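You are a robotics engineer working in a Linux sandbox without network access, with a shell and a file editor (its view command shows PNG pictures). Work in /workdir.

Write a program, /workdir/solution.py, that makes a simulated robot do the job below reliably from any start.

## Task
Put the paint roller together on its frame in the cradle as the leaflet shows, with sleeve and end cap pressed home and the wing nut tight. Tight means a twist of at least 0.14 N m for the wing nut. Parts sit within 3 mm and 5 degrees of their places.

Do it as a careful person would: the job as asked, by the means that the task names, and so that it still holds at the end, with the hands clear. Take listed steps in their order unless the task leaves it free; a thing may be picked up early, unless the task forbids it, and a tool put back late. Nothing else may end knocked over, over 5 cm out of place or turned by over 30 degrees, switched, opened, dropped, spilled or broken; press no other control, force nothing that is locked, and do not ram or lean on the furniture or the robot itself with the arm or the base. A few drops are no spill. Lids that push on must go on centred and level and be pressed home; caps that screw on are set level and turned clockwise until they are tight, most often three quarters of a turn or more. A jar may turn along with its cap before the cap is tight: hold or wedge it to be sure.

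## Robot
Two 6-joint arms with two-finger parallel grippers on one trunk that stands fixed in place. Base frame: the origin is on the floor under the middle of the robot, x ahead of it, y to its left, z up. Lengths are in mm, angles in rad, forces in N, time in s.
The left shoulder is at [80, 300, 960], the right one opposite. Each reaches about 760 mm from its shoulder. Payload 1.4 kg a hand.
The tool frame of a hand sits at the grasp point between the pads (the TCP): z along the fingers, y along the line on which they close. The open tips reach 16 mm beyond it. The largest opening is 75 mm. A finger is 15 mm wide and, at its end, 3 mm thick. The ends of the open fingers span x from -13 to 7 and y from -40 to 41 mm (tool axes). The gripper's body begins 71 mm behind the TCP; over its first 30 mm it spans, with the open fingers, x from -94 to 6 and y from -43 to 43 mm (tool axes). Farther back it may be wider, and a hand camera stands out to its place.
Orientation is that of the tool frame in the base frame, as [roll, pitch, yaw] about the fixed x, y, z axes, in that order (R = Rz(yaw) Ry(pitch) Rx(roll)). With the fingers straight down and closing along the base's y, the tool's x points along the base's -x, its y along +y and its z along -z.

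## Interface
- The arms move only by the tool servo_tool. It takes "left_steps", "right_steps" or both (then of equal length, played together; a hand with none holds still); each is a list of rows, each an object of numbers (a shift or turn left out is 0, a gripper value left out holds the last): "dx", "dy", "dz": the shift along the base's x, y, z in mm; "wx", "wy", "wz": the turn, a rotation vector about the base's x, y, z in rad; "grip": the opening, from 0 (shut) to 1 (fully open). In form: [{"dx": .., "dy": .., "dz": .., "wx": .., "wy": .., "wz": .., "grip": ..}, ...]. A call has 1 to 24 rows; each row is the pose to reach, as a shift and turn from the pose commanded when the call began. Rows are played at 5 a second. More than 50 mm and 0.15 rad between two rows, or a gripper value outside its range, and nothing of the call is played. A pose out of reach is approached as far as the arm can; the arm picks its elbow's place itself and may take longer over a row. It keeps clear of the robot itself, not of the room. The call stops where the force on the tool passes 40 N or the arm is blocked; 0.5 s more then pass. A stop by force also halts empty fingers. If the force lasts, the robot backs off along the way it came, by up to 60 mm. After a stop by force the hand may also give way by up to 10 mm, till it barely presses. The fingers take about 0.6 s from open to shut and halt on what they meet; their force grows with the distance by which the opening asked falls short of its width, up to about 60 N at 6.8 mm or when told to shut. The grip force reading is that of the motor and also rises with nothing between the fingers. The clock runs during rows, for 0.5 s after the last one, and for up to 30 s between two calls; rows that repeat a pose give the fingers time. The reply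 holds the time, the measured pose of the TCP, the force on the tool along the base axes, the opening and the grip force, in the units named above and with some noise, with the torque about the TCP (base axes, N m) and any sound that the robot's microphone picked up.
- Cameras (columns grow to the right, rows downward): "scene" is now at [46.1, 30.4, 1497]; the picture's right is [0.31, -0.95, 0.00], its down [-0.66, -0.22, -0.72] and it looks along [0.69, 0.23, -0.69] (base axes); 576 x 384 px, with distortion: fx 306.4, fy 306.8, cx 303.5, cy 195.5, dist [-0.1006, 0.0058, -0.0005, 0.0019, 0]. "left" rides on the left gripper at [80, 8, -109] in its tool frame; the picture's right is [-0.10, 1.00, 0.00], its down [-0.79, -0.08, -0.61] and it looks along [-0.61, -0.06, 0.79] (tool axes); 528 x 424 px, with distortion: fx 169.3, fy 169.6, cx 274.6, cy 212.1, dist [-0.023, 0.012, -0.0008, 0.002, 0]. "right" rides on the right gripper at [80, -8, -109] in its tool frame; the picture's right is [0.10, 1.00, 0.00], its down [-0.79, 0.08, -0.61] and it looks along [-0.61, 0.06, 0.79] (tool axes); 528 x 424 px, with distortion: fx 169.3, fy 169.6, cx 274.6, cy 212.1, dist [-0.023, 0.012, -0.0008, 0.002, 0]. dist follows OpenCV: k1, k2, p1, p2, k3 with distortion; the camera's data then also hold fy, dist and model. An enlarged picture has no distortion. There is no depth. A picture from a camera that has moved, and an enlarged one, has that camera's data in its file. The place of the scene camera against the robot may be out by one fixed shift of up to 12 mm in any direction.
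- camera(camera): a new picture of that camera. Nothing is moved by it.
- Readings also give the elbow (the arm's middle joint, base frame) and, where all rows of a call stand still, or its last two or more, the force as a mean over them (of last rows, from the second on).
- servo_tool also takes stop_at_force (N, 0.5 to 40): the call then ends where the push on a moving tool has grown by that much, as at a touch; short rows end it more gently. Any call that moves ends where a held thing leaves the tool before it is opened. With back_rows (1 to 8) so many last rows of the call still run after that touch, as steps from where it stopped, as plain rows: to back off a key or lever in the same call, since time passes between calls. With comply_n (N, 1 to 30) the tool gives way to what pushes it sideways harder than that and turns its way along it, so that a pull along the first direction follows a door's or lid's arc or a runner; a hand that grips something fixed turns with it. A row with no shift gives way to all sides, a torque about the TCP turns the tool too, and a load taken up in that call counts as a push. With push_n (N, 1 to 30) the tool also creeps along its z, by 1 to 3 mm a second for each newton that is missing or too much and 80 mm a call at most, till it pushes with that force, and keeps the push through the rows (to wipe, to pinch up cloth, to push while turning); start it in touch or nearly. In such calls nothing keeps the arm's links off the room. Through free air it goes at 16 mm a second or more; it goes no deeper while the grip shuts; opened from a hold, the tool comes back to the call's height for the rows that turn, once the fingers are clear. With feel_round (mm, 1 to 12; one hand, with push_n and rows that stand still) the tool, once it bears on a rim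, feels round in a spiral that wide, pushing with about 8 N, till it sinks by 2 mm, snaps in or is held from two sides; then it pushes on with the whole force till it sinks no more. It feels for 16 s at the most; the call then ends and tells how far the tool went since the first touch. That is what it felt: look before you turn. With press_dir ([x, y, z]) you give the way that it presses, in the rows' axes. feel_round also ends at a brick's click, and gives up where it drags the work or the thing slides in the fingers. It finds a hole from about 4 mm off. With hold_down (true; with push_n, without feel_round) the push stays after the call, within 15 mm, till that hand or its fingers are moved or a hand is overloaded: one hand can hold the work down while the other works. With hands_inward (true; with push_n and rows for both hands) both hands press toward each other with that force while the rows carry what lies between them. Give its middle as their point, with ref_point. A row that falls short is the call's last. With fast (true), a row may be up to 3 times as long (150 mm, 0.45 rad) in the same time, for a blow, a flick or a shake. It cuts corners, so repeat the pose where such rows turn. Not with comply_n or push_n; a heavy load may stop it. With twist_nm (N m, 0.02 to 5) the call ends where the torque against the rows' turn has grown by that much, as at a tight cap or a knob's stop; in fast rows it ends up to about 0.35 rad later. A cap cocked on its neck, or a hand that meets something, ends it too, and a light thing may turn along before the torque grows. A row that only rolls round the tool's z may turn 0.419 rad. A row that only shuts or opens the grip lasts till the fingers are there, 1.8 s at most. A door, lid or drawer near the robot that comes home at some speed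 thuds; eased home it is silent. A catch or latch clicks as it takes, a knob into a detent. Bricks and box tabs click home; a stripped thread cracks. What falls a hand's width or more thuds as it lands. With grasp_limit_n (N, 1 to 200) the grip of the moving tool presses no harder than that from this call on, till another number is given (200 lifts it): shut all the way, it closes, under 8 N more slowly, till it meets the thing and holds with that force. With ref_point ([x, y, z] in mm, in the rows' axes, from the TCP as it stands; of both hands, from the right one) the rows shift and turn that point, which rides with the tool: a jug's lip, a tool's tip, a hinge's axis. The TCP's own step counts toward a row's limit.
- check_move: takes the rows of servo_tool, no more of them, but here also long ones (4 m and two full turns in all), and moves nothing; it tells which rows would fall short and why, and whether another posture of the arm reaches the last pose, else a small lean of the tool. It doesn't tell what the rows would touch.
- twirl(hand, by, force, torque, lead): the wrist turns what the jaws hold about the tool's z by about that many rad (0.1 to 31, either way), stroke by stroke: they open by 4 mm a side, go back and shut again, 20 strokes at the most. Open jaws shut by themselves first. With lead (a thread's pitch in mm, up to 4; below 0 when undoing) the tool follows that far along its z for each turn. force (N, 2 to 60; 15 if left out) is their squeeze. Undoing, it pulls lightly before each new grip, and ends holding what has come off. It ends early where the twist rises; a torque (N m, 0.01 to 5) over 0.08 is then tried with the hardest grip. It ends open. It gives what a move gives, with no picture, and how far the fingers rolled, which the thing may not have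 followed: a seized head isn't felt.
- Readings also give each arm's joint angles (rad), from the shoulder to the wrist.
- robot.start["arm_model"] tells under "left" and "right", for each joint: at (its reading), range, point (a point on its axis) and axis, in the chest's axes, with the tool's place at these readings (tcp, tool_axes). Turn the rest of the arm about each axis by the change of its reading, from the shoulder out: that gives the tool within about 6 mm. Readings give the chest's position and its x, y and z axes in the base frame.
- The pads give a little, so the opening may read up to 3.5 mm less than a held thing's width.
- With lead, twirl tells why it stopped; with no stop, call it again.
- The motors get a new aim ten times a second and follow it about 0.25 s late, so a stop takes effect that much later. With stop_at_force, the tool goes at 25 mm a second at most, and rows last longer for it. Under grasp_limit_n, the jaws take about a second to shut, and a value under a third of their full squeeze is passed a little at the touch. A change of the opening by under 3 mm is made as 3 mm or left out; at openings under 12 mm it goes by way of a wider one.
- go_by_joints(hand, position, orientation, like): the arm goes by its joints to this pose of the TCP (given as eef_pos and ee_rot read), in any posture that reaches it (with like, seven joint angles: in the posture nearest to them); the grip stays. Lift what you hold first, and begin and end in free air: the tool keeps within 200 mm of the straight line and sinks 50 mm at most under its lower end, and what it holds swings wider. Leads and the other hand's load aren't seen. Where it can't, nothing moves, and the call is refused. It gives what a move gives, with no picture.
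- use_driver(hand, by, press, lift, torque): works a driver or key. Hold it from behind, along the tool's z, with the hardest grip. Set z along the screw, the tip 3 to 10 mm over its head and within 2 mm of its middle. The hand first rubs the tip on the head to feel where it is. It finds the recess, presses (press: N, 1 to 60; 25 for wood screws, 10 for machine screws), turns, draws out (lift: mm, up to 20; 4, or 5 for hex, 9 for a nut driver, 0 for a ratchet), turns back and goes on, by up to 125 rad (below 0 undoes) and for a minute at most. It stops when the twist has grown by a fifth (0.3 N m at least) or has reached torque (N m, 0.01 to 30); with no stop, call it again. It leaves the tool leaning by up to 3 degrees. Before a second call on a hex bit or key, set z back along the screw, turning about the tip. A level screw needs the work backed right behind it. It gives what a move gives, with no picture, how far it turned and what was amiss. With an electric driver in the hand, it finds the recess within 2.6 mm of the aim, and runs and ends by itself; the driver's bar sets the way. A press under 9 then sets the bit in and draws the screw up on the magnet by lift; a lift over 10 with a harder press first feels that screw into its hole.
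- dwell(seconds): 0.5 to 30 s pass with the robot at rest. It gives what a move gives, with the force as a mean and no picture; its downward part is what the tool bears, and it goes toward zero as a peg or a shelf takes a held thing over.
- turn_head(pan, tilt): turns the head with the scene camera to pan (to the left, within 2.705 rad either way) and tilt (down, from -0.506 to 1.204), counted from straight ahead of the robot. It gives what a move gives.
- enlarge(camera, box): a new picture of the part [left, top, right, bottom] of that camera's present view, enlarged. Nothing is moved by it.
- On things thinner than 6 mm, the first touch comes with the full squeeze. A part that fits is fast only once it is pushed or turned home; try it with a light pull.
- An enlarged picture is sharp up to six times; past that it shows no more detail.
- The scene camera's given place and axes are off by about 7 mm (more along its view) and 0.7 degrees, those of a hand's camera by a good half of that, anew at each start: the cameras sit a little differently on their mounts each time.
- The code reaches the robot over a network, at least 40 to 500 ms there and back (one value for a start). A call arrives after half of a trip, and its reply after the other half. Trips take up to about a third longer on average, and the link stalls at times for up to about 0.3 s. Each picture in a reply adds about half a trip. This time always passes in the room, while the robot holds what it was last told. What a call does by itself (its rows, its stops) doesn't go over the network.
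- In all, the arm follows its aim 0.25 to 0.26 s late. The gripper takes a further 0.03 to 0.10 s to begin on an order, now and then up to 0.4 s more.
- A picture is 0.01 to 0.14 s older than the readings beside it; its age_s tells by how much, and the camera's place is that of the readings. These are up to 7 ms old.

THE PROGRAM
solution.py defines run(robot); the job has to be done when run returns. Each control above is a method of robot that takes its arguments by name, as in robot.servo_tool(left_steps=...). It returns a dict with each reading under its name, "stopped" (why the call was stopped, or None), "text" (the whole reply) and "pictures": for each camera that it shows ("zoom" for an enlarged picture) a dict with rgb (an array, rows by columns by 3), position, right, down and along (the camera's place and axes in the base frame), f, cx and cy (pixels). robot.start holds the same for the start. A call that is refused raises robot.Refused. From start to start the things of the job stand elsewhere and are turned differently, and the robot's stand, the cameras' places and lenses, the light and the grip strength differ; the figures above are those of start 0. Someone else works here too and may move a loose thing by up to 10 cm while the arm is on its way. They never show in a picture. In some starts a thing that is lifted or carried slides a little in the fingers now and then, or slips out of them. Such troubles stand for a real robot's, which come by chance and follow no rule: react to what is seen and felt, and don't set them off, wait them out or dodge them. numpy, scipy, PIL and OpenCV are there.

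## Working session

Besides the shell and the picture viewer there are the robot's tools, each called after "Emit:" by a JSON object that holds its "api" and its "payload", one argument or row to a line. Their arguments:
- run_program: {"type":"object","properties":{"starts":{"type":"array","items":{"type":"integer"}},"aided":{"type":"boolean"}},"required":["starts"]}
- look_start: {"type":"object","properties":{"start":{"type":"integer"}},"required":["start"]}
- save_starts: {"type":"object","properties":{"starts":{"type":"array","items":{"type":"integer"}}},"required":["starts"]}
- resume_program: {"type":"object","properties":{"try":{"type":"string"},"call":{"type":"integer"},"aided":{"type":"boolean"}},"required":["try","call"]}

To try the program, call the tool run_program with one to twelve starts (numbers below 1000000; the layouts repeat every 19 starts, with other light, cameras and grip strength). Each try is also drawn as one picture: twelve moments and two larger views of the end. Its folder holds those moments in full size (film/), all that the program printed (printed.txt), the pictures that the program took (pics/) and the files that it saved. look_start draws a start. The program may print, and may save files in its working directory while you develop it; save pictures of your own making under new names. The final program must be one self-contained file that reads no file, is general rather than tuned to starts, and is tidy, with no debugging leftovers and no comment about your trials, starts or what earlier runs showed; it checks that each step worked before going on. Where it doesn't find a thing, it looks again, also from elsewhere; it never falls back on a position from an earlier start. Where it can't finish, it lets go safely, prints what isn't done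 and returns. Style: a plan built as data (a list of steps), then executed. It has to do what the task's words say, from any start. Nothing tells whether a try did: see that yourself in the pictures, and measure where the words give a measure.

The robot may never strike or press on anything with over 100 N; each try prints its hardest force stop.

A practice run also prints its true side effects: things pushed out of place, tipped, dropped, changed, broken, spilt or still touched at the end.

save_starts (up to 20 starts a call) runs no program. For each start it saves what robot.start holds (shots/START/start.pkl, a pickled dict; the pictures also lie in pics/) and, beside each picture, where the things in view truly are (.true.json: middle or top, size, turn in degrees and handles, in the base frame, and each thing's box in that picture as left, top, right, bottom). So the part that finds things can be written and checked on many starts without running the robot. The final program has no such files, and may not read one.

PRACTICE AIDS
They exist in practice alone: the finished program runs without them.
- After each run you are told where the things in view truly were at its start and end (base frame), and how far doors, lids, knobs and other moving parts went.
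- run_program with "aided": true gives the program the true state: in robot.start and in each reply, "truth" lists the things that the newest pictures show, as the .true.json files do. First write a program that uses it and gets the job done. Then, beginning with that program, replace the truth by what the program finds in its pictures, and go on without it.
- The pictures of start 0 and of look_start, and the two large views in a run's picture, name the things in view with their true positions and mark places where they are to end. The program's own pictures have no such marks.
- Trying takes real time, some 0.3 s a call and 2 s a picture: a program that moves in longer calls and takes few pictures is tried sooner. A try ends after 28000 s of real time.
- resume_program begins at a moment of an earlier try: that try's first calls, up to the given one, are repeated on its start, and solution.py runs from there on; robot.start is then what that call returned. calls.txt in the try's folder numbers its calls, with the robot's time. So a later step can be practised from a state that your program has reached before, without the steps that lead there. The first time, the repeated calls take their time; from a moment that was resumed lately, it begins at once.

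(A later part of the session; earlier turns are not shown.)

```bash
cd /workdir && ls -la . src && wc -l src/*
```

```text
.:
total 328
drwxr-xr-x  9 agent agent  4096 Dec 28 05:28 .
drwxr-xr-x 22 root  root   4096 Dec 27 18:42 ..
-rw-r--r--  1 agent agent   784 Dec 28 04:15 build.py
-rw-r--r--  1 agent agent  6004 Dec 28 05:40 dev.py
-rw-r--r--  1 agent agent  4541 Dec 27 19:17 dimfit.py
-rw-r--r--  1 agent agent  1917 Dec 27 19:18 dimfit2.py
-rw-r--r--  1 agent agent  2628 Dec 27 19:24 fingerD.pkl
-rw-r--r--  1 agent agent  2670 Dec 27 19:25 fingerD2.pkl
-rw-r--r--  1 agent agent  3277 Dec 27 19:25 fingerfit.py
-rw-r--r--  1 agent agent  1225 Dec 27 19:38 lib.py
-rw-r--r--  1 agent agent   678 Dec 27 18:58 montage.py
drwxr-xr-x  3 agent agent  4096 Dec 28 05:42 old
drwxr-xr-x  2 agent agent  4096 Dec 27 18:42 pics
drwxr-xr-x 56 agent agent  4096 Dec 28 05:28 runs
drwxr-xr-x 21 agent agent  4096 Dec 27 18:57 shots
-rw-r--r--  1 agent agent  1597 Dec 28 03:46 show.py
-rw-r--r--  1 agent agent 87331 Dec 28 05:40 solution.py
drwxr-xr-x  2 agent agent  4096 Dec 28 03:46 src
drwxr-xr-x  3 agent agent  4096 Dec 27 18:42 start0
-rw-r--r--  1 agent agent   678 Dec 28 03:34 t10.py
-rw-r--r--  1 agent agent  1721 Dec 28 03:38 t11.py
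-rw-r--r--  1 agent agent  1140 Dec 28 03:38 t12.py
-rw-r--r--  1 agent agent  1479 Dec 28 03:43 t13.py
-rw-r--r--  1 agent agent   867 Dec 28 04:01 t14.py
-rw-r--r--  1 agent agent   748 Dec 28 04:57 t15.py
-rw-r--r--  1 agent agent  1353 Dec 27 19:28 t5.py
-rw-r--r--  1 agent agent  1427 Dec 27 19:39 t6.py
-rw-r--r--  1 agent agent 69639 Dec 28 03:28 t7.pkl
-rw-r--r--  1 agent agent  3091 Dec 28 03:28 t7.py
-rw-r--r--  1 agent agent  1258 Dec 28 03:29 t8.py
-rw-r--r--  1 agent agent  1621 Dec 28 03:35 t9.py
drwxr-xr-x  2 agent agent  4096 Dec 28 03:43 v
-rw-r--r--  1 agent agent  7517 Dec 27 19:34 x1.py
-rw-r--r--  1 agent agent  7136 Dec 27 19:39 x2.py
-rw-r--r--  1 agent agent  1471 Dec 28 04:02 x3.py
-rw-r--r--  1 agent agent  2194 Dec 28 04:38 x4.py
-rw-r--r--  1 agent agent  3356 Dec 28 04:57 x5.py
-rw-r--r--  1 agent agent    93 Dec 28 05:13 x6.py
-rw-r--r--  1 agent agent   574 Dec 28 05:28 x7.py

src:
total 108
drwxr-xr-x 2 agent agent  4096 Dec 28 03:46 .
drwxr-xr-x 9 agent agent  4096 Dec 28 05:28 ..
-rw-r--r-- 1 agent agent  6862 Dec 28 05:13 p1_geometry.py
-rw-r--r-- 1 agent agent  6494 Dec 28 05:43 p2_shapes.py
-rw-r--r-- 1 agent agent  9309 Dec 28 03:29 p3_vision.py
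-rw-r--r-- 1 agent agent 10397 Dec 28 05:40 p4_arm.py
-rw-r--r-- 1 agent agent 10753 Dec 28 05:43 p5_world.py
-rw-r--r-- 1 agent agent  7095 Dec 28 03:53 p6_survey.py
-rw-r--r-- 1 agent agent 14021 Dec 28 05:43 p7_planning.py
-rw-r--r-- 1 agent agent 13243 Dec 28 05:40 p8_skills.py
-rw-r--r-- 1 agent agent  5151 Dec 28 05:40 p9_job.py
  184 src/p1_geometry.py
  128 src/p2_shapes.py
  166 src/p3_vision.py
  197 src/p4_arm.py
  208 src/p5_world.py
  142 src/p6_survey.py
  253 src/p7_planning.py
  304 src/p8_skills.py
  128 src/p9_job.py
 1710 total
```

```bash
cd /workdir && cat src/p1*.py src/p2*.py
```

```text
"""Assembles the paint roller on its frame: hub, spacer tube, sleeve, end cap, bush and wing nut.

The arms are soft and their readings are off, so all work goes by sight.  The outlines of known
shapes are fitted in the pictures, and one Kalman filter keeps the poses of the things together
with the errors of the arms and cameras.  Lengths are in mm, angles in rad, poses 4 x 4 matrices.
"""
import contextlib
import functools
import itertools
from dataclasses import dataclass

import cv2
import numpy as np
from scipy.spatial import ConvexHull
from scipy.spatial.transform import Rotation

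X, Y, Z = np.eye(3)
DEG = np.pi / 180
HANDS = ("left", "right")


# ------------------------------------------------------------------------------------- geometry

def norm(v):
    return float(np.sqrt(np.sum(np.square(v))))


def unit(v):
    return v / np.maximum(np.linalg.norm(v, axis=-1, keepdims=True), 1e-12)


def rot(v):
    return cv2.Rodrigues(np.asarray(v, float))[0]


def rotvec(R):
    return Rotation.from_matrix(R).as_rotvec()


def angle(a, b):
    return float(np.arctan2(norm(np.cross(a, b)), np.dot(a, b)))


def wrap(a, period=2 * np.pi):
    return (a + period / 2) % period - period / 2


def swing(a, b):
    """The smallest rotation that takes direction a to direction b."""
    return rot(unit(np.cross(a, b)) * angle(a, b))


def pose(p=(0, 0, 0), R=np.eye(3)):
    T = np.eye(4)
    T[:3, :3], T[:3, 3] = R, p
    return T


def turn(v):
    return pose(R=rot(v))


def nudge(d):
    """The pose of a shift d[:3] and a rotation vector d[3:]."""
    return pose(d[:3], rot(d[3:]))


def offset(A, B):
    """The nudge that takes pose A to pose B, in the axes of A."""
    D = inv(A) @ B
    return np.r_[D[:3, 3], rotvec(D[:3, :3])]


def inv(T):
    return pose(-T[:3, :3].T @ T[:3, 3], T[:3, :3].T)


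def adjoint(T):
    """The matrix that turns a nudge in the axes of pose T into a twist in the outer axes."""
    R = T[:3, :3]
    return np.block([[R, np.cross(T[:3, 3], R.T).T], [0 * R, R]])


def root(cov):
    """A matrix that turns unit noise into noise of this covariance."""
    values, vectors = np.linalg.eigh(cov)
    return vectors * np.sqrt(np.maximum(values, 0))


def apply(T, points):
    return np.asarray(points, float) @ T[:3, :3].T + T[:3, 3]


def lean(heading, tilt, roll=0.0):
    """The tool's axes with the fingers tilted from straight down toward a heading."""
    return rot(Z * heading) @ rot(Y * (np.pi - tilt)) @ rot(Z * roll)


def yaw_of(T):
    """How far a pose is turned about the upright, going by its y axis."""
    return float(np.arctan2(-T[0, 1], T[1, 1]))


def lathe(*profile, sides=48):
    """The corners of a body of revolution about z with a profile of (radius, height)."""
    a = np.arange(sides) * 2 * np.pi / sides
    return np.array([(r * np.cos(t), r * np.sin(t), z) for r, z in profile for t in a])


def box(xs, ys, zs):
    return np.array(list(itertools.product(xs, ys, zs)), float)


class Solid:
    """A union of convex pieces, each given by its corners, with points along their edges.

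    Bores are (radius, height, facing) of a round mouth in a face that looks up (1) or down (-1).
    With creases, sharp edges count as outline even where both their faces are in view.
    """

    def __init__(self, *pieces, bores=(), creases=False, spacing=0.8):
        self.pieces, self.corners = pieces, np.vstack(pieces)
        self.centre = (self.corners.min(0) + self.corners.max(0)) / 2
        self.planes, rows = [], []
        for corners in pieces:
            hull = ConvexHull(corners)
            self.planes.append(np.unique(hull.equations.round(5), axis=0))
            for i, j in itertools.product(range(len(hull.simplices)), range(3)):
                k = hull.neighbors[i, j]
                n1, n2 = hull.equations[i, :3], hull.equations[k, :3]
                if k > i and n1 @ n2 < 0.9999:
                    a, b = corners[np.delete(hull.simplices[i], j)]
                    count = max(1, round(norm(b - a) / spacing))
                    points = a + np.outer((np.arange(count) + 0.5) / count, b - a)
                    rows.append(np.c_[points, np.tile(np.r_[unit(b - a), n1, n2], (count, 1))])
        rows = np.vstack(rows)
        touching = sum((rows[:, :3] @ p[:, :3].T + p[:, 3]).max(1) < 0.02 for p in self.planes)
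        rows = [rows[touching < 2]]
        for radius, height, facing in bores:
            points = lathe((radius, height), sides=40)
            rows.append(np.c_[points, unit(np.cross(Z, points)), np.tile(np.r_[Z, Z] * facing, (40, 1))])
        self.points, self.along, self.side1, self.side2 = np.split(np.vstack(rows), 4, axis=1)
        bend = (self.side1 * self.side2).sum(1)
        self.marked = (bend > 0.99999) | (creases & (bend < 0.3))

    def outline(self, eye):
        """Points of the pieces' outlines as seen from eye, with their directions and outward normals."""
        view = unit(eye - self.points)
        a, b = (view * self.side1).sum(1), (view * self.side2).sum(1)
        keep = (a * b < 0) | (self.marked & (np.minimum(a, b) > 0.2))
        return self.points[keep], self.along[keep], unit((self.side1 + self.side2)[keep])

    def fences(self):
        """A few planes round each piece."""
        facings = np.vstack([lathe((1, 0), sides=16), Z, -Z])
        return [planes if len(planes) < 18 else np.c_[facings, -(corners @ facings.T).max(0)]
                for planes, corners in zip(self.planes, self.pieces)]

    def gap(self, points):
        """How far each point is outside the solid, at least."""
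        return np.min([(points @ fence[:, :3].T + fence[:, 3]).max(-1) for fence in self.fences], axis=0)

    @functools.lru_cache(maxsize=64)
    def dots(self, spacing):
        """Points spread over the surface."""
        found = []
        for corners in self.pieces:
            for triangle in corners[ConvexHull(corners).simplices]:
                n = int(np.linalg.norm(triangle - np.roll(triangle, 1, 0), axis=1).max() / spacing) + 1
                found += [np.array([i, j, n - i - j]) @ triangle / n for i in range(n + 1) for j in range(n + 1 - i)]
        found = np.vstack([self.corners, found])
        return found[np.unique((found / spacing).round(), axis=0, return_index=True)[1]]

    def hides(self, eye, points, margin=0.0):
        """Whether the solid, grown by margin, lies between the eye and each point."""
        hidden = np.zeros(len(points), bool)
        for planes in self.planes:
            start = planes[:, :3] @ eye + planes[:, 3] - margin
            slope = (points - eye) @ planes[:, :3].T
            t = -start / np.where(np.abs(slope) < 1e-9, 1e-9, slope)
            enter = np.where(slope < 0, t, 0).max(1, initial=0)
            hidden |= enter < np.where(slope < 0, 1, t).min(1, initial=1)
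        return hidden


# --------------------------------------------------------------------------------------- shapes

TABLE = 740.0                       # height of the table's top
COLLAR, AXLE_TOP = 52.6, 194.0      # heights over the table
NUT = "wing nut"
FLIP, LIE = turn(Y * np.pi), turn(Y * np.pi / 2)


@dataclass(frozen=True)
class Hold:
    """A place for the fingers on a part.  Only plain ones, across its axis, serve for mounting it."""

    station: float              # height on the part's axis
    depth: float                # how far that lies behind the fingertips
    width: float                # between the fingers
    side: float = 0             # how far off the axis: on the wall, with one finger in the bore
    roll: float = 0             # how far the fingers' line is turned toward the axis

    @property
    def plain(self):
        return not self.side and not self.roll

    @property
    def opening(self):
        return min(self.width + 22, 75)

    @property
    def entry(self):
        """The way along the part's axis by which the fingers come in."""
        return 24 if self.side else 0


@dataclass
class Part:
    """A part's solid has its origin in the middle of its lower face, and z up as assembled."""

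    solid: Solid
    colours: str                # how it may look: "yellow", "dark" or "light"
    seat: float                 # height over the table at which its lower face belongs
    holds: list                 # the best first
    squeeze: float = 25         # N
    reversible: bool = False    # the same either way up
    mouth: float = AXLE_TOP     # height at which it begins to be guided
    snug: float = 0             # how far above its seat it stays till it is pressed or screwed home
    winged: bool = False        # not round

    def __post_init__(self):
        self.height = self.solid.corners[:, 2].max()
        self.radius = self.solid.corners[:, 1].max()
        self.width = self.holds[0].width

    def rests(self):
        """The ways it can rest on the table, upright and lying first: the pose of each, and the period of its yaw."""
        rests = [(np.eye(4), np.pi if self.winged else 0), (LIE, np.pi if self.reversible else 2 * np.pi)]
        if not self.reversible:
            rests.append((FLIP, rests[0][1]))
        if self.winged:
            rests += [(LIE @ turn(Z * roll), 2 * np.pi) for roll in (-0.37, 0.37)]
        middle = pose(-Z * self.height / 2)
        return [(pose(-Z * apply(T @ middle, self.solid.corners)[:, 2].min()) @ T @ middle, period)
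                for T, period in rests]


def wing(side):
    outline = [(7, 0.9), (13.1, 2.25), (19.7, 11.55), (19.1, 18.6), (17.4, 20.1), (13, 20.9), (10.6, 19.1), (7, 10)]
    return np.array([(x, side * r, z) for r, z in outline for x in (-1.6, 1.6)])


PARTS = {
    "hub": Part(Solid(lathe((24.6, 0), (25, 0.4), (25, 9.6), (24.6, 10)), lathe((18.8, 9), (18.8, 21), (17.3, 24)),
                      bores=[(4.6, 24, 1)]),
                "dark", COLLAR, [Hold(19.5, 5, 37.6)]),
    "spacer tube": Part(Solid(lathe((10.7, 0), (11, 0.3), (11, 71.2), (10.7, 71.5))),
                        "light", COLLAR + 24, [Hold(52, 8, 22), Hold(40, 8, 22), Hold(62, 6, 22)], reversible=True),
    "sleeve": Part(Solid(lathe((24.7, 0), (26, 1.5), (28.2, 5), (28.2, 95), (26, 98.5), (24.7, 100)),
                         bores=[(20.4, 0, -1), (20.4, 100, 1)]),
                   "light", COLLAR + 10, [Hold(station, 13, 56) for station in (60, 74, 46)]
                   + [Hold(92, 6, 7, side) for side in (-23.5, 23.5)],
                   squeeze=15, reversible=True, mouth=COLLAR + 24, snug=12),
    "end cap": Part(Solid(lathe((17.25, 0), (18.75, 3), (18.75, 15)), lathe((22.7, 14), (23, 14.3), (23, 24.6), (21.6, 26)),
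                          bores=[(4.6, 26, 1)]),
                    "yellow", COLLAR + 96, [Hold(22.5, 5, 46)], snug=12),
    "bush": Part(Solid(lathe((10.5, 0), (11, 0.5), (11, 8.5), (10.5, 9)), spacing=0.5),
                 "yellow", COLLAR + 122, [Hold(9, 5, 22), Hold(4.5, 5, 22)], reversible=True),
    NUT: Part(Solid(lathe((8.9, 0), (8.9, 10.6)), wing(1), wing(-1), bores=[(5.3, 0, -1), (5.3, 10.6, 1)],
                    creases=True, spacing=0.5),
              "light or dark", COLLAR + 132.7, [Hold(14.5, 5, 40), Hold(10.5, 5, 40)]
              + [Hold(8, 4, 14, roll=roll) for roll in (-np.pi / 2, np.pi / 2)], snug=7.5, winged=True),
}

SHANK = pose(Z * 113.3, rot(X * np.pi / 2))
HANDLE = apply(SHANK, lathe((8, 91), (13, 110), (13, 205), (8, 217), sides=24))
BEND = apply(SHANK, lathe((4, 60), (4, 92), sides=16))
SOLIDS = {name: part.solid for name, part in PARTS.items()} | {
    "cradle": Solid(box((-39.7, 39.7), (-201, 40.5), (0, 16)), box((-22, 22), (-144.5, 20), (15, 49)),
                    box((-25.5, 25.5), (-174.6, -144.5), (15, 121)), HANDLE, BEND,
                    lathe((4, 45), (4, 105), sides=16) - Y * 57.4, creases=True, spacing=1.5),
    "axle": Solid(lathe((11, 49), (11, COLLAR)), lathe((4, 50), (4, 185), sides=32),
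                  lathe((3.75, 184), (3.75, 192.5), (3, AXLE_TOP), sides=32)),
    "leaflet": Solid(apply(turn(Y * 30 * DEG), box((0, 3), (-210, 210), (0, 306))), spacing=3),
}


@functools.cache
def assembly(*names):
    """The axle with some parts on their seats, as one solid."""
    return Solid(*SOLIDS["axle"].pieces, *[piece + Z * PARTS[name].seat for name in names for piece in SOLIDS[name].pieces])


@functools.lru_cache(maxsize=64)
def gripper(width):
    """The fingers at an opening, in tool axes."""
    tip = [(x, y, 16) for x in (6.3, -5) for y in (0, 2.8)]
    kink = [(6.3, 0, -11.1), (6.3, 7.6, -11.1), (-15.8, 0, 4), (-15.8, 4.3, 4)]
    heel = [(6.3, 2.9, -50), (6.3, 23.7, -50), (-64.4, 2.9, -50), (-64.4, 19.9, -50)]
    carriage = box((-80, 6.3), (-5, 25), (-75, -50.5))
    return Solid(*[(np.array(piece) + Y * width / 2) * [1, side, 1]
                   for piece in (tip + kink, kink + heel, carriage) for side in (1, -1)])


BLIND = Solid(box((-94, 8), (-66, 66), (-105, -46)), spacing=50)    # the fingers' slide, at any opening
PALM = Solid(box((-94, 7), (-43, 43), (-105, -68)), box((-80, -8), (-36, 36), (-200, -100)),
             box((0, 80), (-20, 20), (-128, -104)), box((72, 104), (-23, 23), (-136, -102)), spacing=50)
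LIMBS = {1: Solid(box((-45, 45), (-45, 45), (60, 300)), spacing=50),
         2: Solid(box((-90, 40), (-45, 45), (-40, 280)), spacing=50),
         3: Solid(box((-70, 35), (-40, 40), (-35, 110)), spacing=50), 6: PALM}
```

```bash
cd /workdir && cat src/p3*.py src/p4*.py
```

```text
# --------------------------------------------------------------------------------------- vision

class Picture:
    """A picture with its lens.  Camera axes: x to the right, y down, z along the view."""

    BLURS = (5, 2.5, 1.2)

    def __init__(self, camera, data):
        self.camera, self.rgb = camera, data["rgb"]
        self.size = np.array(self.rgb.shape[1::-1])
        self.reported = pose(data["position"], rot(rotvec(np.c_[data["right"], data["down"], data["along"]])))
        self.f = np.array([data["f"], data.get("fy", data["f"])])
        self.c = np.array([data["cx"], data["cy"]])
        self.dist = np.array(data.get("dist", np.zeros(5)), float)
        self.smooth = cv2.GaussianBlur(self.rgb.astype(np.float32), (0, 0), 0.8)
        self.faint = 1.5 + 1.5 * np.median(np.linalg.norm(np.diff(self.smooth[::4], axis=1), axis=2))

    def project(self, points):
        depth = np.maximum(points[..., 2], 0.3 * np.linalg.norm(points, axis=-1))
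        x, y = points[..., 0] / depth, points[..., 1] / depth
        k1, k2, p1, p2, _ = self.dist
        r2 = np.minimum(x * x + y * y, 4.5)
        gain = 1 + k1 * r2 + k2 * r2 * r2
        u = x * gain + 2 * p1 * x * y + p2 * (r2 + 2 * x * x)
        v = y * gain + 2 * p2 * x * y + p1 * (r2 + 2 * y * y)
        return np.stack([u, v], -1) * self.f + self.c

    def contains(self, pixels, margin=0):
        return np.all((pixels >= margin) & (pixels <= self.size - 1 - margin), axis=-1)

    def colours(self, pixels):
        pixels = pixels.astype(np.float32)
        return cv2.remap(self.smooth, pixels[..., 0], pixels[..., 1], cv2.INTER_LINEAR,
                         borderMode=cv2.BORDER_REPLICATE)

    def strength(self, contrast):
        """How surely a change of colour per pixel is an edge, from 0 to 1."""
        return contrast ** 2 / (contrast ** 2 + self.faint ** 2)

    def edge_maps(self):
        """For each blur and each of eight directions of the normal, how near an edge each pixel is."""
        down, right = np.gradient(self.smooth, axis=(0, 1))
        maps = {blur: [] for blur in self.BLURS}
        for a in np.arange(8) * np.pi / 8:
            c, s = float(np.cos(a)), float(np.sin(a))
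            across, along = [np.linalg.norm(right * u + down * v, axis=2) for u, v in ((c, s), (-s, c))]
            sides = [cv2.warpAffine(across, np.array([[1, 0, k * c], [0, 1, k * s]]), tuple(self.size)) for k in (-1, 1)]
            edges = self.strength(np.maximum(across - 2 * along, 0)) * (across >= np.maximum(*sides))
            clutter = cv2.blur(edges, (41, 41))
            for blur in self.BLURS:
                near = 2.5 * blur * cv2.GaussianBlur(edges, (0, 0), blur)
                maps[blur].append(np.minimum(near, 1) - 0.6 * np.minimum(2.5 * blur * clutter, 1))
        return {blur: np.array(layers) for blur, layers in maps.items()}


class Outline:
    """The outline that a solid at pose T (camera axes) shows in a picture, past other solids."""

    def __init__(self, picture, solid, T, others, most=250):
        self.picture, self.T = picture, T
        points, along, out = solid.outline(inv(T)[:3, 3])
        pixels = picture.project(apply(T, points))
        keep = np.flatnonzero(picture.contains(pixels, 4) & (apply(T, points)[:, 2] > 20))
        keep = keep[np.unique((pixels[keep] // 3) @ [1, 4096], return_index=True)[1]]
        keep = np.random.default_rng(0).permutation(keep)[:2 * most]
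        keep = keep[~solid.hides(inv(T)[:3, 3], points[keep] + 0.1 * out[keep])]
        for other, place, margin in others:
            back = inv(place)
            keep = keep[~other.hides(back[:3, 3], apply(back @ T, points[keep]), margin)]
        keep = keep[:most]
        self.points, self.pixels = points[keep], pixels[keep]
        self.normals = unit(self.flow(along[keep]))[:, ::-1] * [1, -1]
        self.normals[(self.normals * self.flow(out[keep])).sum(1) < 0] *= -1

    def __len__(self):
        return len(self.points)

    def flow(self, shift):
        """How the pixels move as the points move by a multiple of shift."""
        return (self.picture.project(apply(self.T, self.points + 1e-4 * shift)) - self.pixels) * 1e4

    def flows(self):
        """How the pixels move for each of the six nudges of the solid."""
        return np.stack([self.flow(a) for a in np.eye(3)] + [self.flow(np.cross(a, self.points)) for a in np.eye(3)], 2)

    def profiles(self, steps):
        """The colours across the outline, at these steps along the normals."""
        lines = self.pixels[:, None] + steps[:, None] * self.normals[:, None]
        tangent = (self.normals[:, ::-1] * [1, -1])[:, None]
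        return sum(self.picture.colours(lines + k * tangent) for k in (-1.2, 0, 1.2)) / 3

    def edges(self, reach):
        """For each point, the distance to the likeliest edge within reach and that edge's strength."""
        steps = np.arange(-np.ceil(reach) - 2, np.ceil(reach) + 2.1, 0.5)
        colours = self.profiles(steps)
        contrast = np.linalg.norm(colours[:, 2:] - colours[:, :-2], axis=2)
        a, b, c = contrast[:, :-2], contrast[:, 1:-1], contrast[:, 2:]
        steps = steps[2:-2]
        merit = np.where((b >= a) & (b > c), b / (b + 15), 0) * np.exp(-(steps / reach) ** 2)
        best = (np.arange(len(self)), merit.argmax(1))
        a, b, c = a[best], b[best], c[best]
        fine = np.clip(0.5 * (a - c) / np.minimum(a - 2 * b + c, -1e-6), -0.5, 0.5)
        return steps[best[1]] + 0.5 * fine, self.picture.strength(b) * (merit[best] > 0)

    def search(self, cov, wanted=3):
        """Nudges of this covariance that lay the outline on edges: the best few, each with a score."""
        rng, spread = np.random.default_rng(0), root(cov)
        flows = self.flows() @ spread
        motion = np.einsum("nij,nik->jk", flows, flows) / len(self)
        cells = np.sqrt(np.linalg.det(np.eye(6) + motion / self.picture.BLURS[0] ** 2))
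        draws = 1.2 * rng.standard_normal((int(np.clip(150 * cells, 600, 30000)), 6))
        layer = np.round(np.arctan2(self.normals[:, 1], self.normals[:, 0]) / (np.pi / 8)).astype(int) % 8
        for blur in self.picture.BLURS + self.picture.BLURS[-1:]:
            pixels = (draws @ flows.reshape(-1, 6).T).reshape(len(draws), -1, 2) + self.pixels
            u, v = np.clip(pixels + 0.5, 0, self.picture.size - 1).astype(int).T
            scores = self.picture.edge_maps[blur][layer[:, None], v, u].mean(0) - 0.004 * (draws ** 2).sum(1)
            order = np.argsort(-scores)[:min(300, len(draws) // 15)]
            best, scores = draws[order], scores[order]
            jitter = root(np.linalg.inv(np.eye(6) + motion / (0.5 * blur) ** 2))
            draws = np.vstack([best, np.repeat(best, 14, 0) + rng.standard_normal((14 * len(best), 6)) @ jitter.T])
        found = []
        while len(best) and len(found) < wanted:
            found.append((scores[0], spread @ best[0]))
            apart = np.einsum("ij,jk,ik->i", best - best[0], motion, best - best[0]) > 3 ** 2
            best, scores = best[apart], scores[apart]
        return found


class Fit:
    """A solid's pose refined on a picture's edges, from a first nudge off the expected pose T.

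    Its support is the share of the outline that lies on edges.  What the picture tells about a
    nudge of the outline is the matrix `information` with the vector `pull`.
    """

    def __init__(self, picture, solid, T, cov, others, first):
        self.nudge, self.support, self.merit = first, 0.0, -np.inf
        for reach in (5, 4, 3, 2.5, 2, 2):
            self.outline = outline = Outline(picture, solid, T @ nudge(self.nudge), others)
            if len(outline) < 15:
                return
            middle = outline.points.mean(0)
            blur = np.hypot(0.3, 0.06 * picture.f[0] / norm(apply(outline.T, middle)))
            gaps, strength = outline.edges(reach)
            weights = strength / (1 + (gaps / (blur * reach / 1.5)) ** 2) ** 2 / blur ** 2 * min(1, 50 / len(outline))
            # Two more unknowns take up errors of the solid's size and of where an edge seems to lie.
            size = (outline.flow(outline.points - middle) * outline.normals).sum(1)
            J = np.c_[np.einsum("ni,nij->nj", outline.normals, outline.flows()), 0.002 * size, np.full(len(gaps), 0.3)]
            H, g = J.T @ (J * weights[:, None]) + np.diag([0] * 6 + [1, 1]), J.T @ (weights * gaps)
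            share = H[:6, 6:] @ np.linalg.inv(H[6:, 6:])
            self.information = H[:6, :6] - share @ H[6:, :6]
            self.pull = g[:6] - share @ g[6:]
            self.nudge = cov @ np.linalg.solve(np.eye(6) + self.information @ cov, self.pull + self.information @ self.nudge)
        self.support = float(np.mean(strength * np.exp(-(gaps / (3 * blur)) ** 2)))
        self.surprise = self.nudge @ np.linalg.solve(cov + 1e-10 * np.eye(6), self.nudge)
        self.merit = self.support - 0.004 * self.surprise

    def colour(self):
        """The colour just inside the outline: yellow, or else dark or light against what is round it."""
        inside, outside = np.median(self.outline.profiles(np.array([-3.0, 6.0])), axis=0)
        if inside[0] > 1.8 * inside[2]:
            return "yellow"
        return "dark" if inside.sum() < 0.7 * outside.sum() else "light"


# ----------------------------------------------------------------------------------------- arms

class Trouble(Exception):
    """A step didn't go as it should."""


class Stopped(Trouble):
    """An arm met resistance and didn't follow its aim."""


def hinge(axis, angles, shift=(0, 0, 0)):
    """The poses of a shift followed by turns about the x, y or z axis (0, 1 or 2)."""
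    T = np.tile(pose(shift), np.shape(angles) + (1, 1))
    i, j = (axis + 1) % 3, (axis + 2) % 3
    T[..., i, i] = T[..., j, j] = np.cos(angles)
    T[..., j, i], T[..., i, j] = np.sin(angles), -np.sin(angles)
    return T


class Arm:
    """An arm's kinematics and its moves, which allow for the friction of the soft joints.

    The joint angles q are the shoulder's yaw, three pitches from upright, and the wrist's yaw and roll.
    """

    USED = [0, 1, 3, 4, 5, 6]
    AXES = [2, 1, 1, 1, 0, 2]
    FRICTION = np.array([6, 20, 16, 22, 11, 12]) * 1e-3     # the lead of the aim at which a joint slips
    STIFFNESS = np.array([80, 80, 80, 10, 10, 10]) * 1e3     # N mm per rad of lead
    OPENING = 75.0

    def __init__(self, robot, hand):
        self.robot, self.hand = robot, hand
        model = robot.start["arm_model"][hand]
        chest = pose(robot.start["chest position"], np.array(robot.start["chest axes"]).T)
        points = apply(chest, model["point"])[self.USED]
        axes = unit(np.array(model["axis"])[self.USED] @ chest[:3, :3].T)
        tool = chest @ pose(model["tcp"], rot(rotvec(np.array(model["tool_axes"]).T)))
        wrist = points[5] + axes[5] * ((points[4] - points[5]) @ axes[5])
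        self.base = np.r_[points[0, :2], points[1, 2]]
        self.lengths = np.linalg.norm(np.diff([self.base, *points[1:4], wrist], axis=0), axis=1)
        self.tail = -apply(inv(tool), wrist)
        q = self.solve(tool)
        sign = np.sign([link[:3, i] @ axis for link, i, axis in zip(self.links(q), self.AXES, axes)])
        travel = (np.array(model["range"]).T - model["at"])[:, self.USED]
        self.low, self.high = np.sort(q + sign * travel, axis=0)
        self.low[2] = max(self.low[2], 0.2)
        self.kick = np.tile(1.3 * self.FRICTION, (2, 1))
        self.q, self.travel = q, np.zeros(6)
        self.read(robot.start)
        self.aim, self.astray = self.q, True

    def links(self, q):
        """The poses of the six links and of the tool."""
        shifts = [self.base, X * self.lengths[0], *np.outer(self.lengths[1:], Z), 0 * Z]
        frames = [np.eye(4)]
        for i, (axis, shift) in enumerate(zip(self.AXES, shifts)):
            frames.append(frames[-1] @ hinge(axis, q[..., i], shift))
        return frames[1:] + [frames[-1] @ pose(self.tail)]

    def tool(self, q):
        return self.links(q)[-1]

    def solve(self, T):
        """The joint angles for tool poses; NaN where they are beyond the arm's length."""
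        offside, upper, fore, short = self.lengths
        wrist = T[..., :3, 3] - T[..., :3, :3] @ self.tail - self.base
        yaw = np.arctan2(wrist[..., 1], wrist[..., 0])
        M = hinge(2, -yaw) @ T
        pitch = np.arctan2(M[..., 0, 2], M[..., 2, 2]) % (2 * np.pi)
        out = np.hypot(wrist[..., 0], wrist[..., 1]) - offside - short * np.sin(pitch)
        up = wrist[..., 2] - short * np.cos(pitch)
        bend = (out ** 2 + up ** 2 - upper ** 2 - fore ** 2) / (2 * upper * fore)
        elbow = np.arccos(np.where(np.abs(bend) < 1, bend, np.nan))
        shoulder = np.arctan2(out, up) - np.arctan2(fore * np.sin(elbow), upper + fore * np.cos(elbow))
        return np.stack([yaw, shoulder, elbow, pitch - shoulder - elbow,
                         -np.arcsin(np.clip(M[..., 1, 2], -1, 1)), np.arctan2(M[..., 1, 0], M[..., 1, 1])], -1)

    def leeway(self, q):
        """How far the joints are from their nearest limit; negative out of reach."""
        return np.nan_to_num(np.minimum(q - self.low, self.high - q).min(-1), nan=-1)

    def jacobian(self, q, point):
        """The shift of a point of the tool and the tool's turn for each joint, in base axes."""
        *links, tool = self.links(q)
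        axes = np.array([link[:3, i] for link, i in zip(links, self.AXES)])
        levers = apply(tool, point) - np.array([link[:3, 3] for link in links])
        return np.vstack([np.cross(axes, levers).T, axes.T])

    def arrive(self, tool):
        q = self.solve(tool)
        self.q, self.travel = q, self.travel + np.maximum(np.abs(q - self.q) - 0.0005, 0)

    def read(self, reply):
        axes = Rotation.from_euler("xyz", reply[self.hand + "_ee_rot"]).as_matrix()
        self.arrive(pose(reply[self.hand + "_eef_pos"], axes))
        self.readings = list(reply[self.hand + "_joint angles"])
        self.width, self.squeeze = reply[self.hand + "_width"], reply[self.hand + "_finger_force"]
        self.twist = reply[self.hand + "_ft_torque"][2]

    def synchronise(self):
        """Commands the present pose outright if the aim isn't known exactly, as after a stop.  For free air only."""
        if self.astray:
            T = self.tool(self.q)
            self.aim, self.astray = self.q, False
            self.read(self.robot.go_by_joints(hand=self.hand, position=T[:3, 3].tolist(), like=self.readings,
                                              orientation=Rotation.from_matrix(T[:3, :3]).as_euler("xyz").tolist()))

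    def stride(self, path):
        """The length of each step along a path of joint angles, in units of the longest row."""
        T = self.tool(path)
        turned = np.arccos(np.clip(((T[1:, :3, :3] * T[:-1, :3, :3]).sum((1, 2)) - 1) / 2, -1, 1))
        return np.maximum(np.linalg.norm(np.diff(T[:, :3, 3], axis=0), axis=1) / 50, turned / 0.15)

    def play(self, aims, width=None, **options):
        """Sends aims for the joints as rows, with the fingers' opening."""
        aims = np.vstack([self.aim, np.clip(aims, self.low + 0.02, self.high - 0.02)])
        strides = self.stride(aims) / (3 if options.get("fast") else 1)
        aims = np.vstack([np.linspace(a, b, 2 + int(1.1 * n))[1:] for a, b, n in zip(aims, aims[1:], strides)])
        grip = {} if width is None else {"grip": float(np.clip(width / self.OPENING, 0, 1))}
        for first in range(0, len(aims), 24):
            start, rows = self.tool(self.aim), []
            for self.aim in aims[first:first + 24]:
                T = self.tool(self.aim)
                step = np.r_[T[:3, 3] - start[:3, 3], rotvec(T[:3, :3] @ start[:3, :3].T)]
                rows.append(dict(zip(("dx", "dy", "dz", "wx", "wy", "wz"), step.tolist()), **grip))
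            reply = self.robot.servo_tool(**{self.hand + "_steps": rows}, **options)
            self.read(reply)
            if reply["stopped"]:
                self.aim, self.astray = self.q, True
                raise Stopped(reply["stopped"])

    def follow(self, path, pace=0.7, width=None, rest=1):
        """Moves along a path of joint angles, the aims leading by the friction.  Pace 1 is the fastest."""
        path = np.vstack([self.q, path])
        path = np.vstack([path[:1]] + [np.linspace(a, b, 5)[1:] for a, b in zip(path, path[1:])])
        along = np.r_[0, np.cumsum(self.stride(path) + 1e-9)]
        rows = int(np.ceil(1.25 * along[-1] / pace)) + 1
        speeds = np.minimum(np.minimum(np.arange(rows) + 1, rows - np.arange(rows) - 0.5), 2.5)
        marks = np.r_[0, np.cumsum(speeds)] / speeds.sum() * along[-1]
        aims = np.stack([np.interp(marks, along, joint) for joint in path.T], 1)
        steps, lead = np.diff(aims, axis=0), np.zeros(6)
        for aim, step in zip(aims[1:], steps):
            lead = np.clip(lead + 3 * step, -0.75 * self.FRICTION, 0.75 * self.FRICTION)
            aim += lead
        self.play(np.vstack([aims[1:], aims[[-1] * rest]]), width)

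    def fingers(self, width, rows=2, **options):
        self.play([self.q] * rows, width, **options)

    def grip(self, squeeze):
        """Shuts the fingers till they hold with a force, or move no more."""
        for _ in range(5):
            before = self.width
            self.fingers(0, rows=6, grasp_limit_n=squeeze)
            if self.squeeze > 0.7 * squeeze or before - self.width < 1:
                break

    def push(self, force, point):
        """A short, firm push with a point of the tool, each joint led by its share of the force."""
        start = self.q
        lead = force @ self.jacobian(start, point)[:3] / self.STIFFNESS
        lead += np.clip(10 * lead, -0.7 * self.FRICTION, 0.7 * self.FRICTION)
        with contextlib.suppress(Stopped):
            self.play(start + np.outer([0.5, 1, 1, 1, 0.5, 0], lead), fast=True)

    def jog(self, step):
        """Moves the stuck joints by a few mrad with a short kick, and learns how hard a kick each needs."""
        start, way = self.q, (step > 0).astype(int)
        need = self.kick[way, range(6)]
        self.play([start + np.sign(step) * need + 1.5 * step, start + 0.5 * step, start + 0.5 * step])
        short = np.sign(step) * (step - (self.q - start))
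        stuck = (step != 0) & (np.abs(self.q - start) < 0.0004)
        need = need + np.clip(0.7 * short, -0.15 * self.FRICTION, 0.2 * self.FRICTION) + 0.1 * self.FRICTION * stuck
        self.kick[way, range(6)] = np.clip(need, 0.4 * self.FRICTION, 3.5 * self.FRICTION)

    def miss(self, goal, point, tolerance):
        """How far a point of the tool and its turn are from the goal's, in units of six tolerances."""
        return norm(self.jacobian(goal, point) @ (goal - self.q) / tolerance)

    def settle(self, goal, point, tolerance, tries=12):
        """Jogs till a point of the tool and its turn are as at the goal, within six tolerances."""
        coarseness = np.array([4, 3, 3, 2.5, 1, 1.5]) * 1e-3
        J = self.jacobian(goal, point) / np.array(tolerance)[:, None]
        for _ in range(tries):
            miss = J @ (goal - self.q)
            if norm(miss) < 1:
                break
            options = []
            for used in itertools.product((False, True), repeat=6):
                step, used = np.zeros(6), np.array(used)
                step[used] = np.linalg.lstsq(J[:, used], miss, rcond=None)[0]
                scatter = np.linalg.norm(J, axis=0) * used * (0.5 * coarseness + 0.25 * np.abs(step))
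                options.append((norm(np.r_[miss - J @ step, scatter]) + 1e3 * (not used.any()), tuple(step)))
            self.jog(np.array(min(options)[1]))
```

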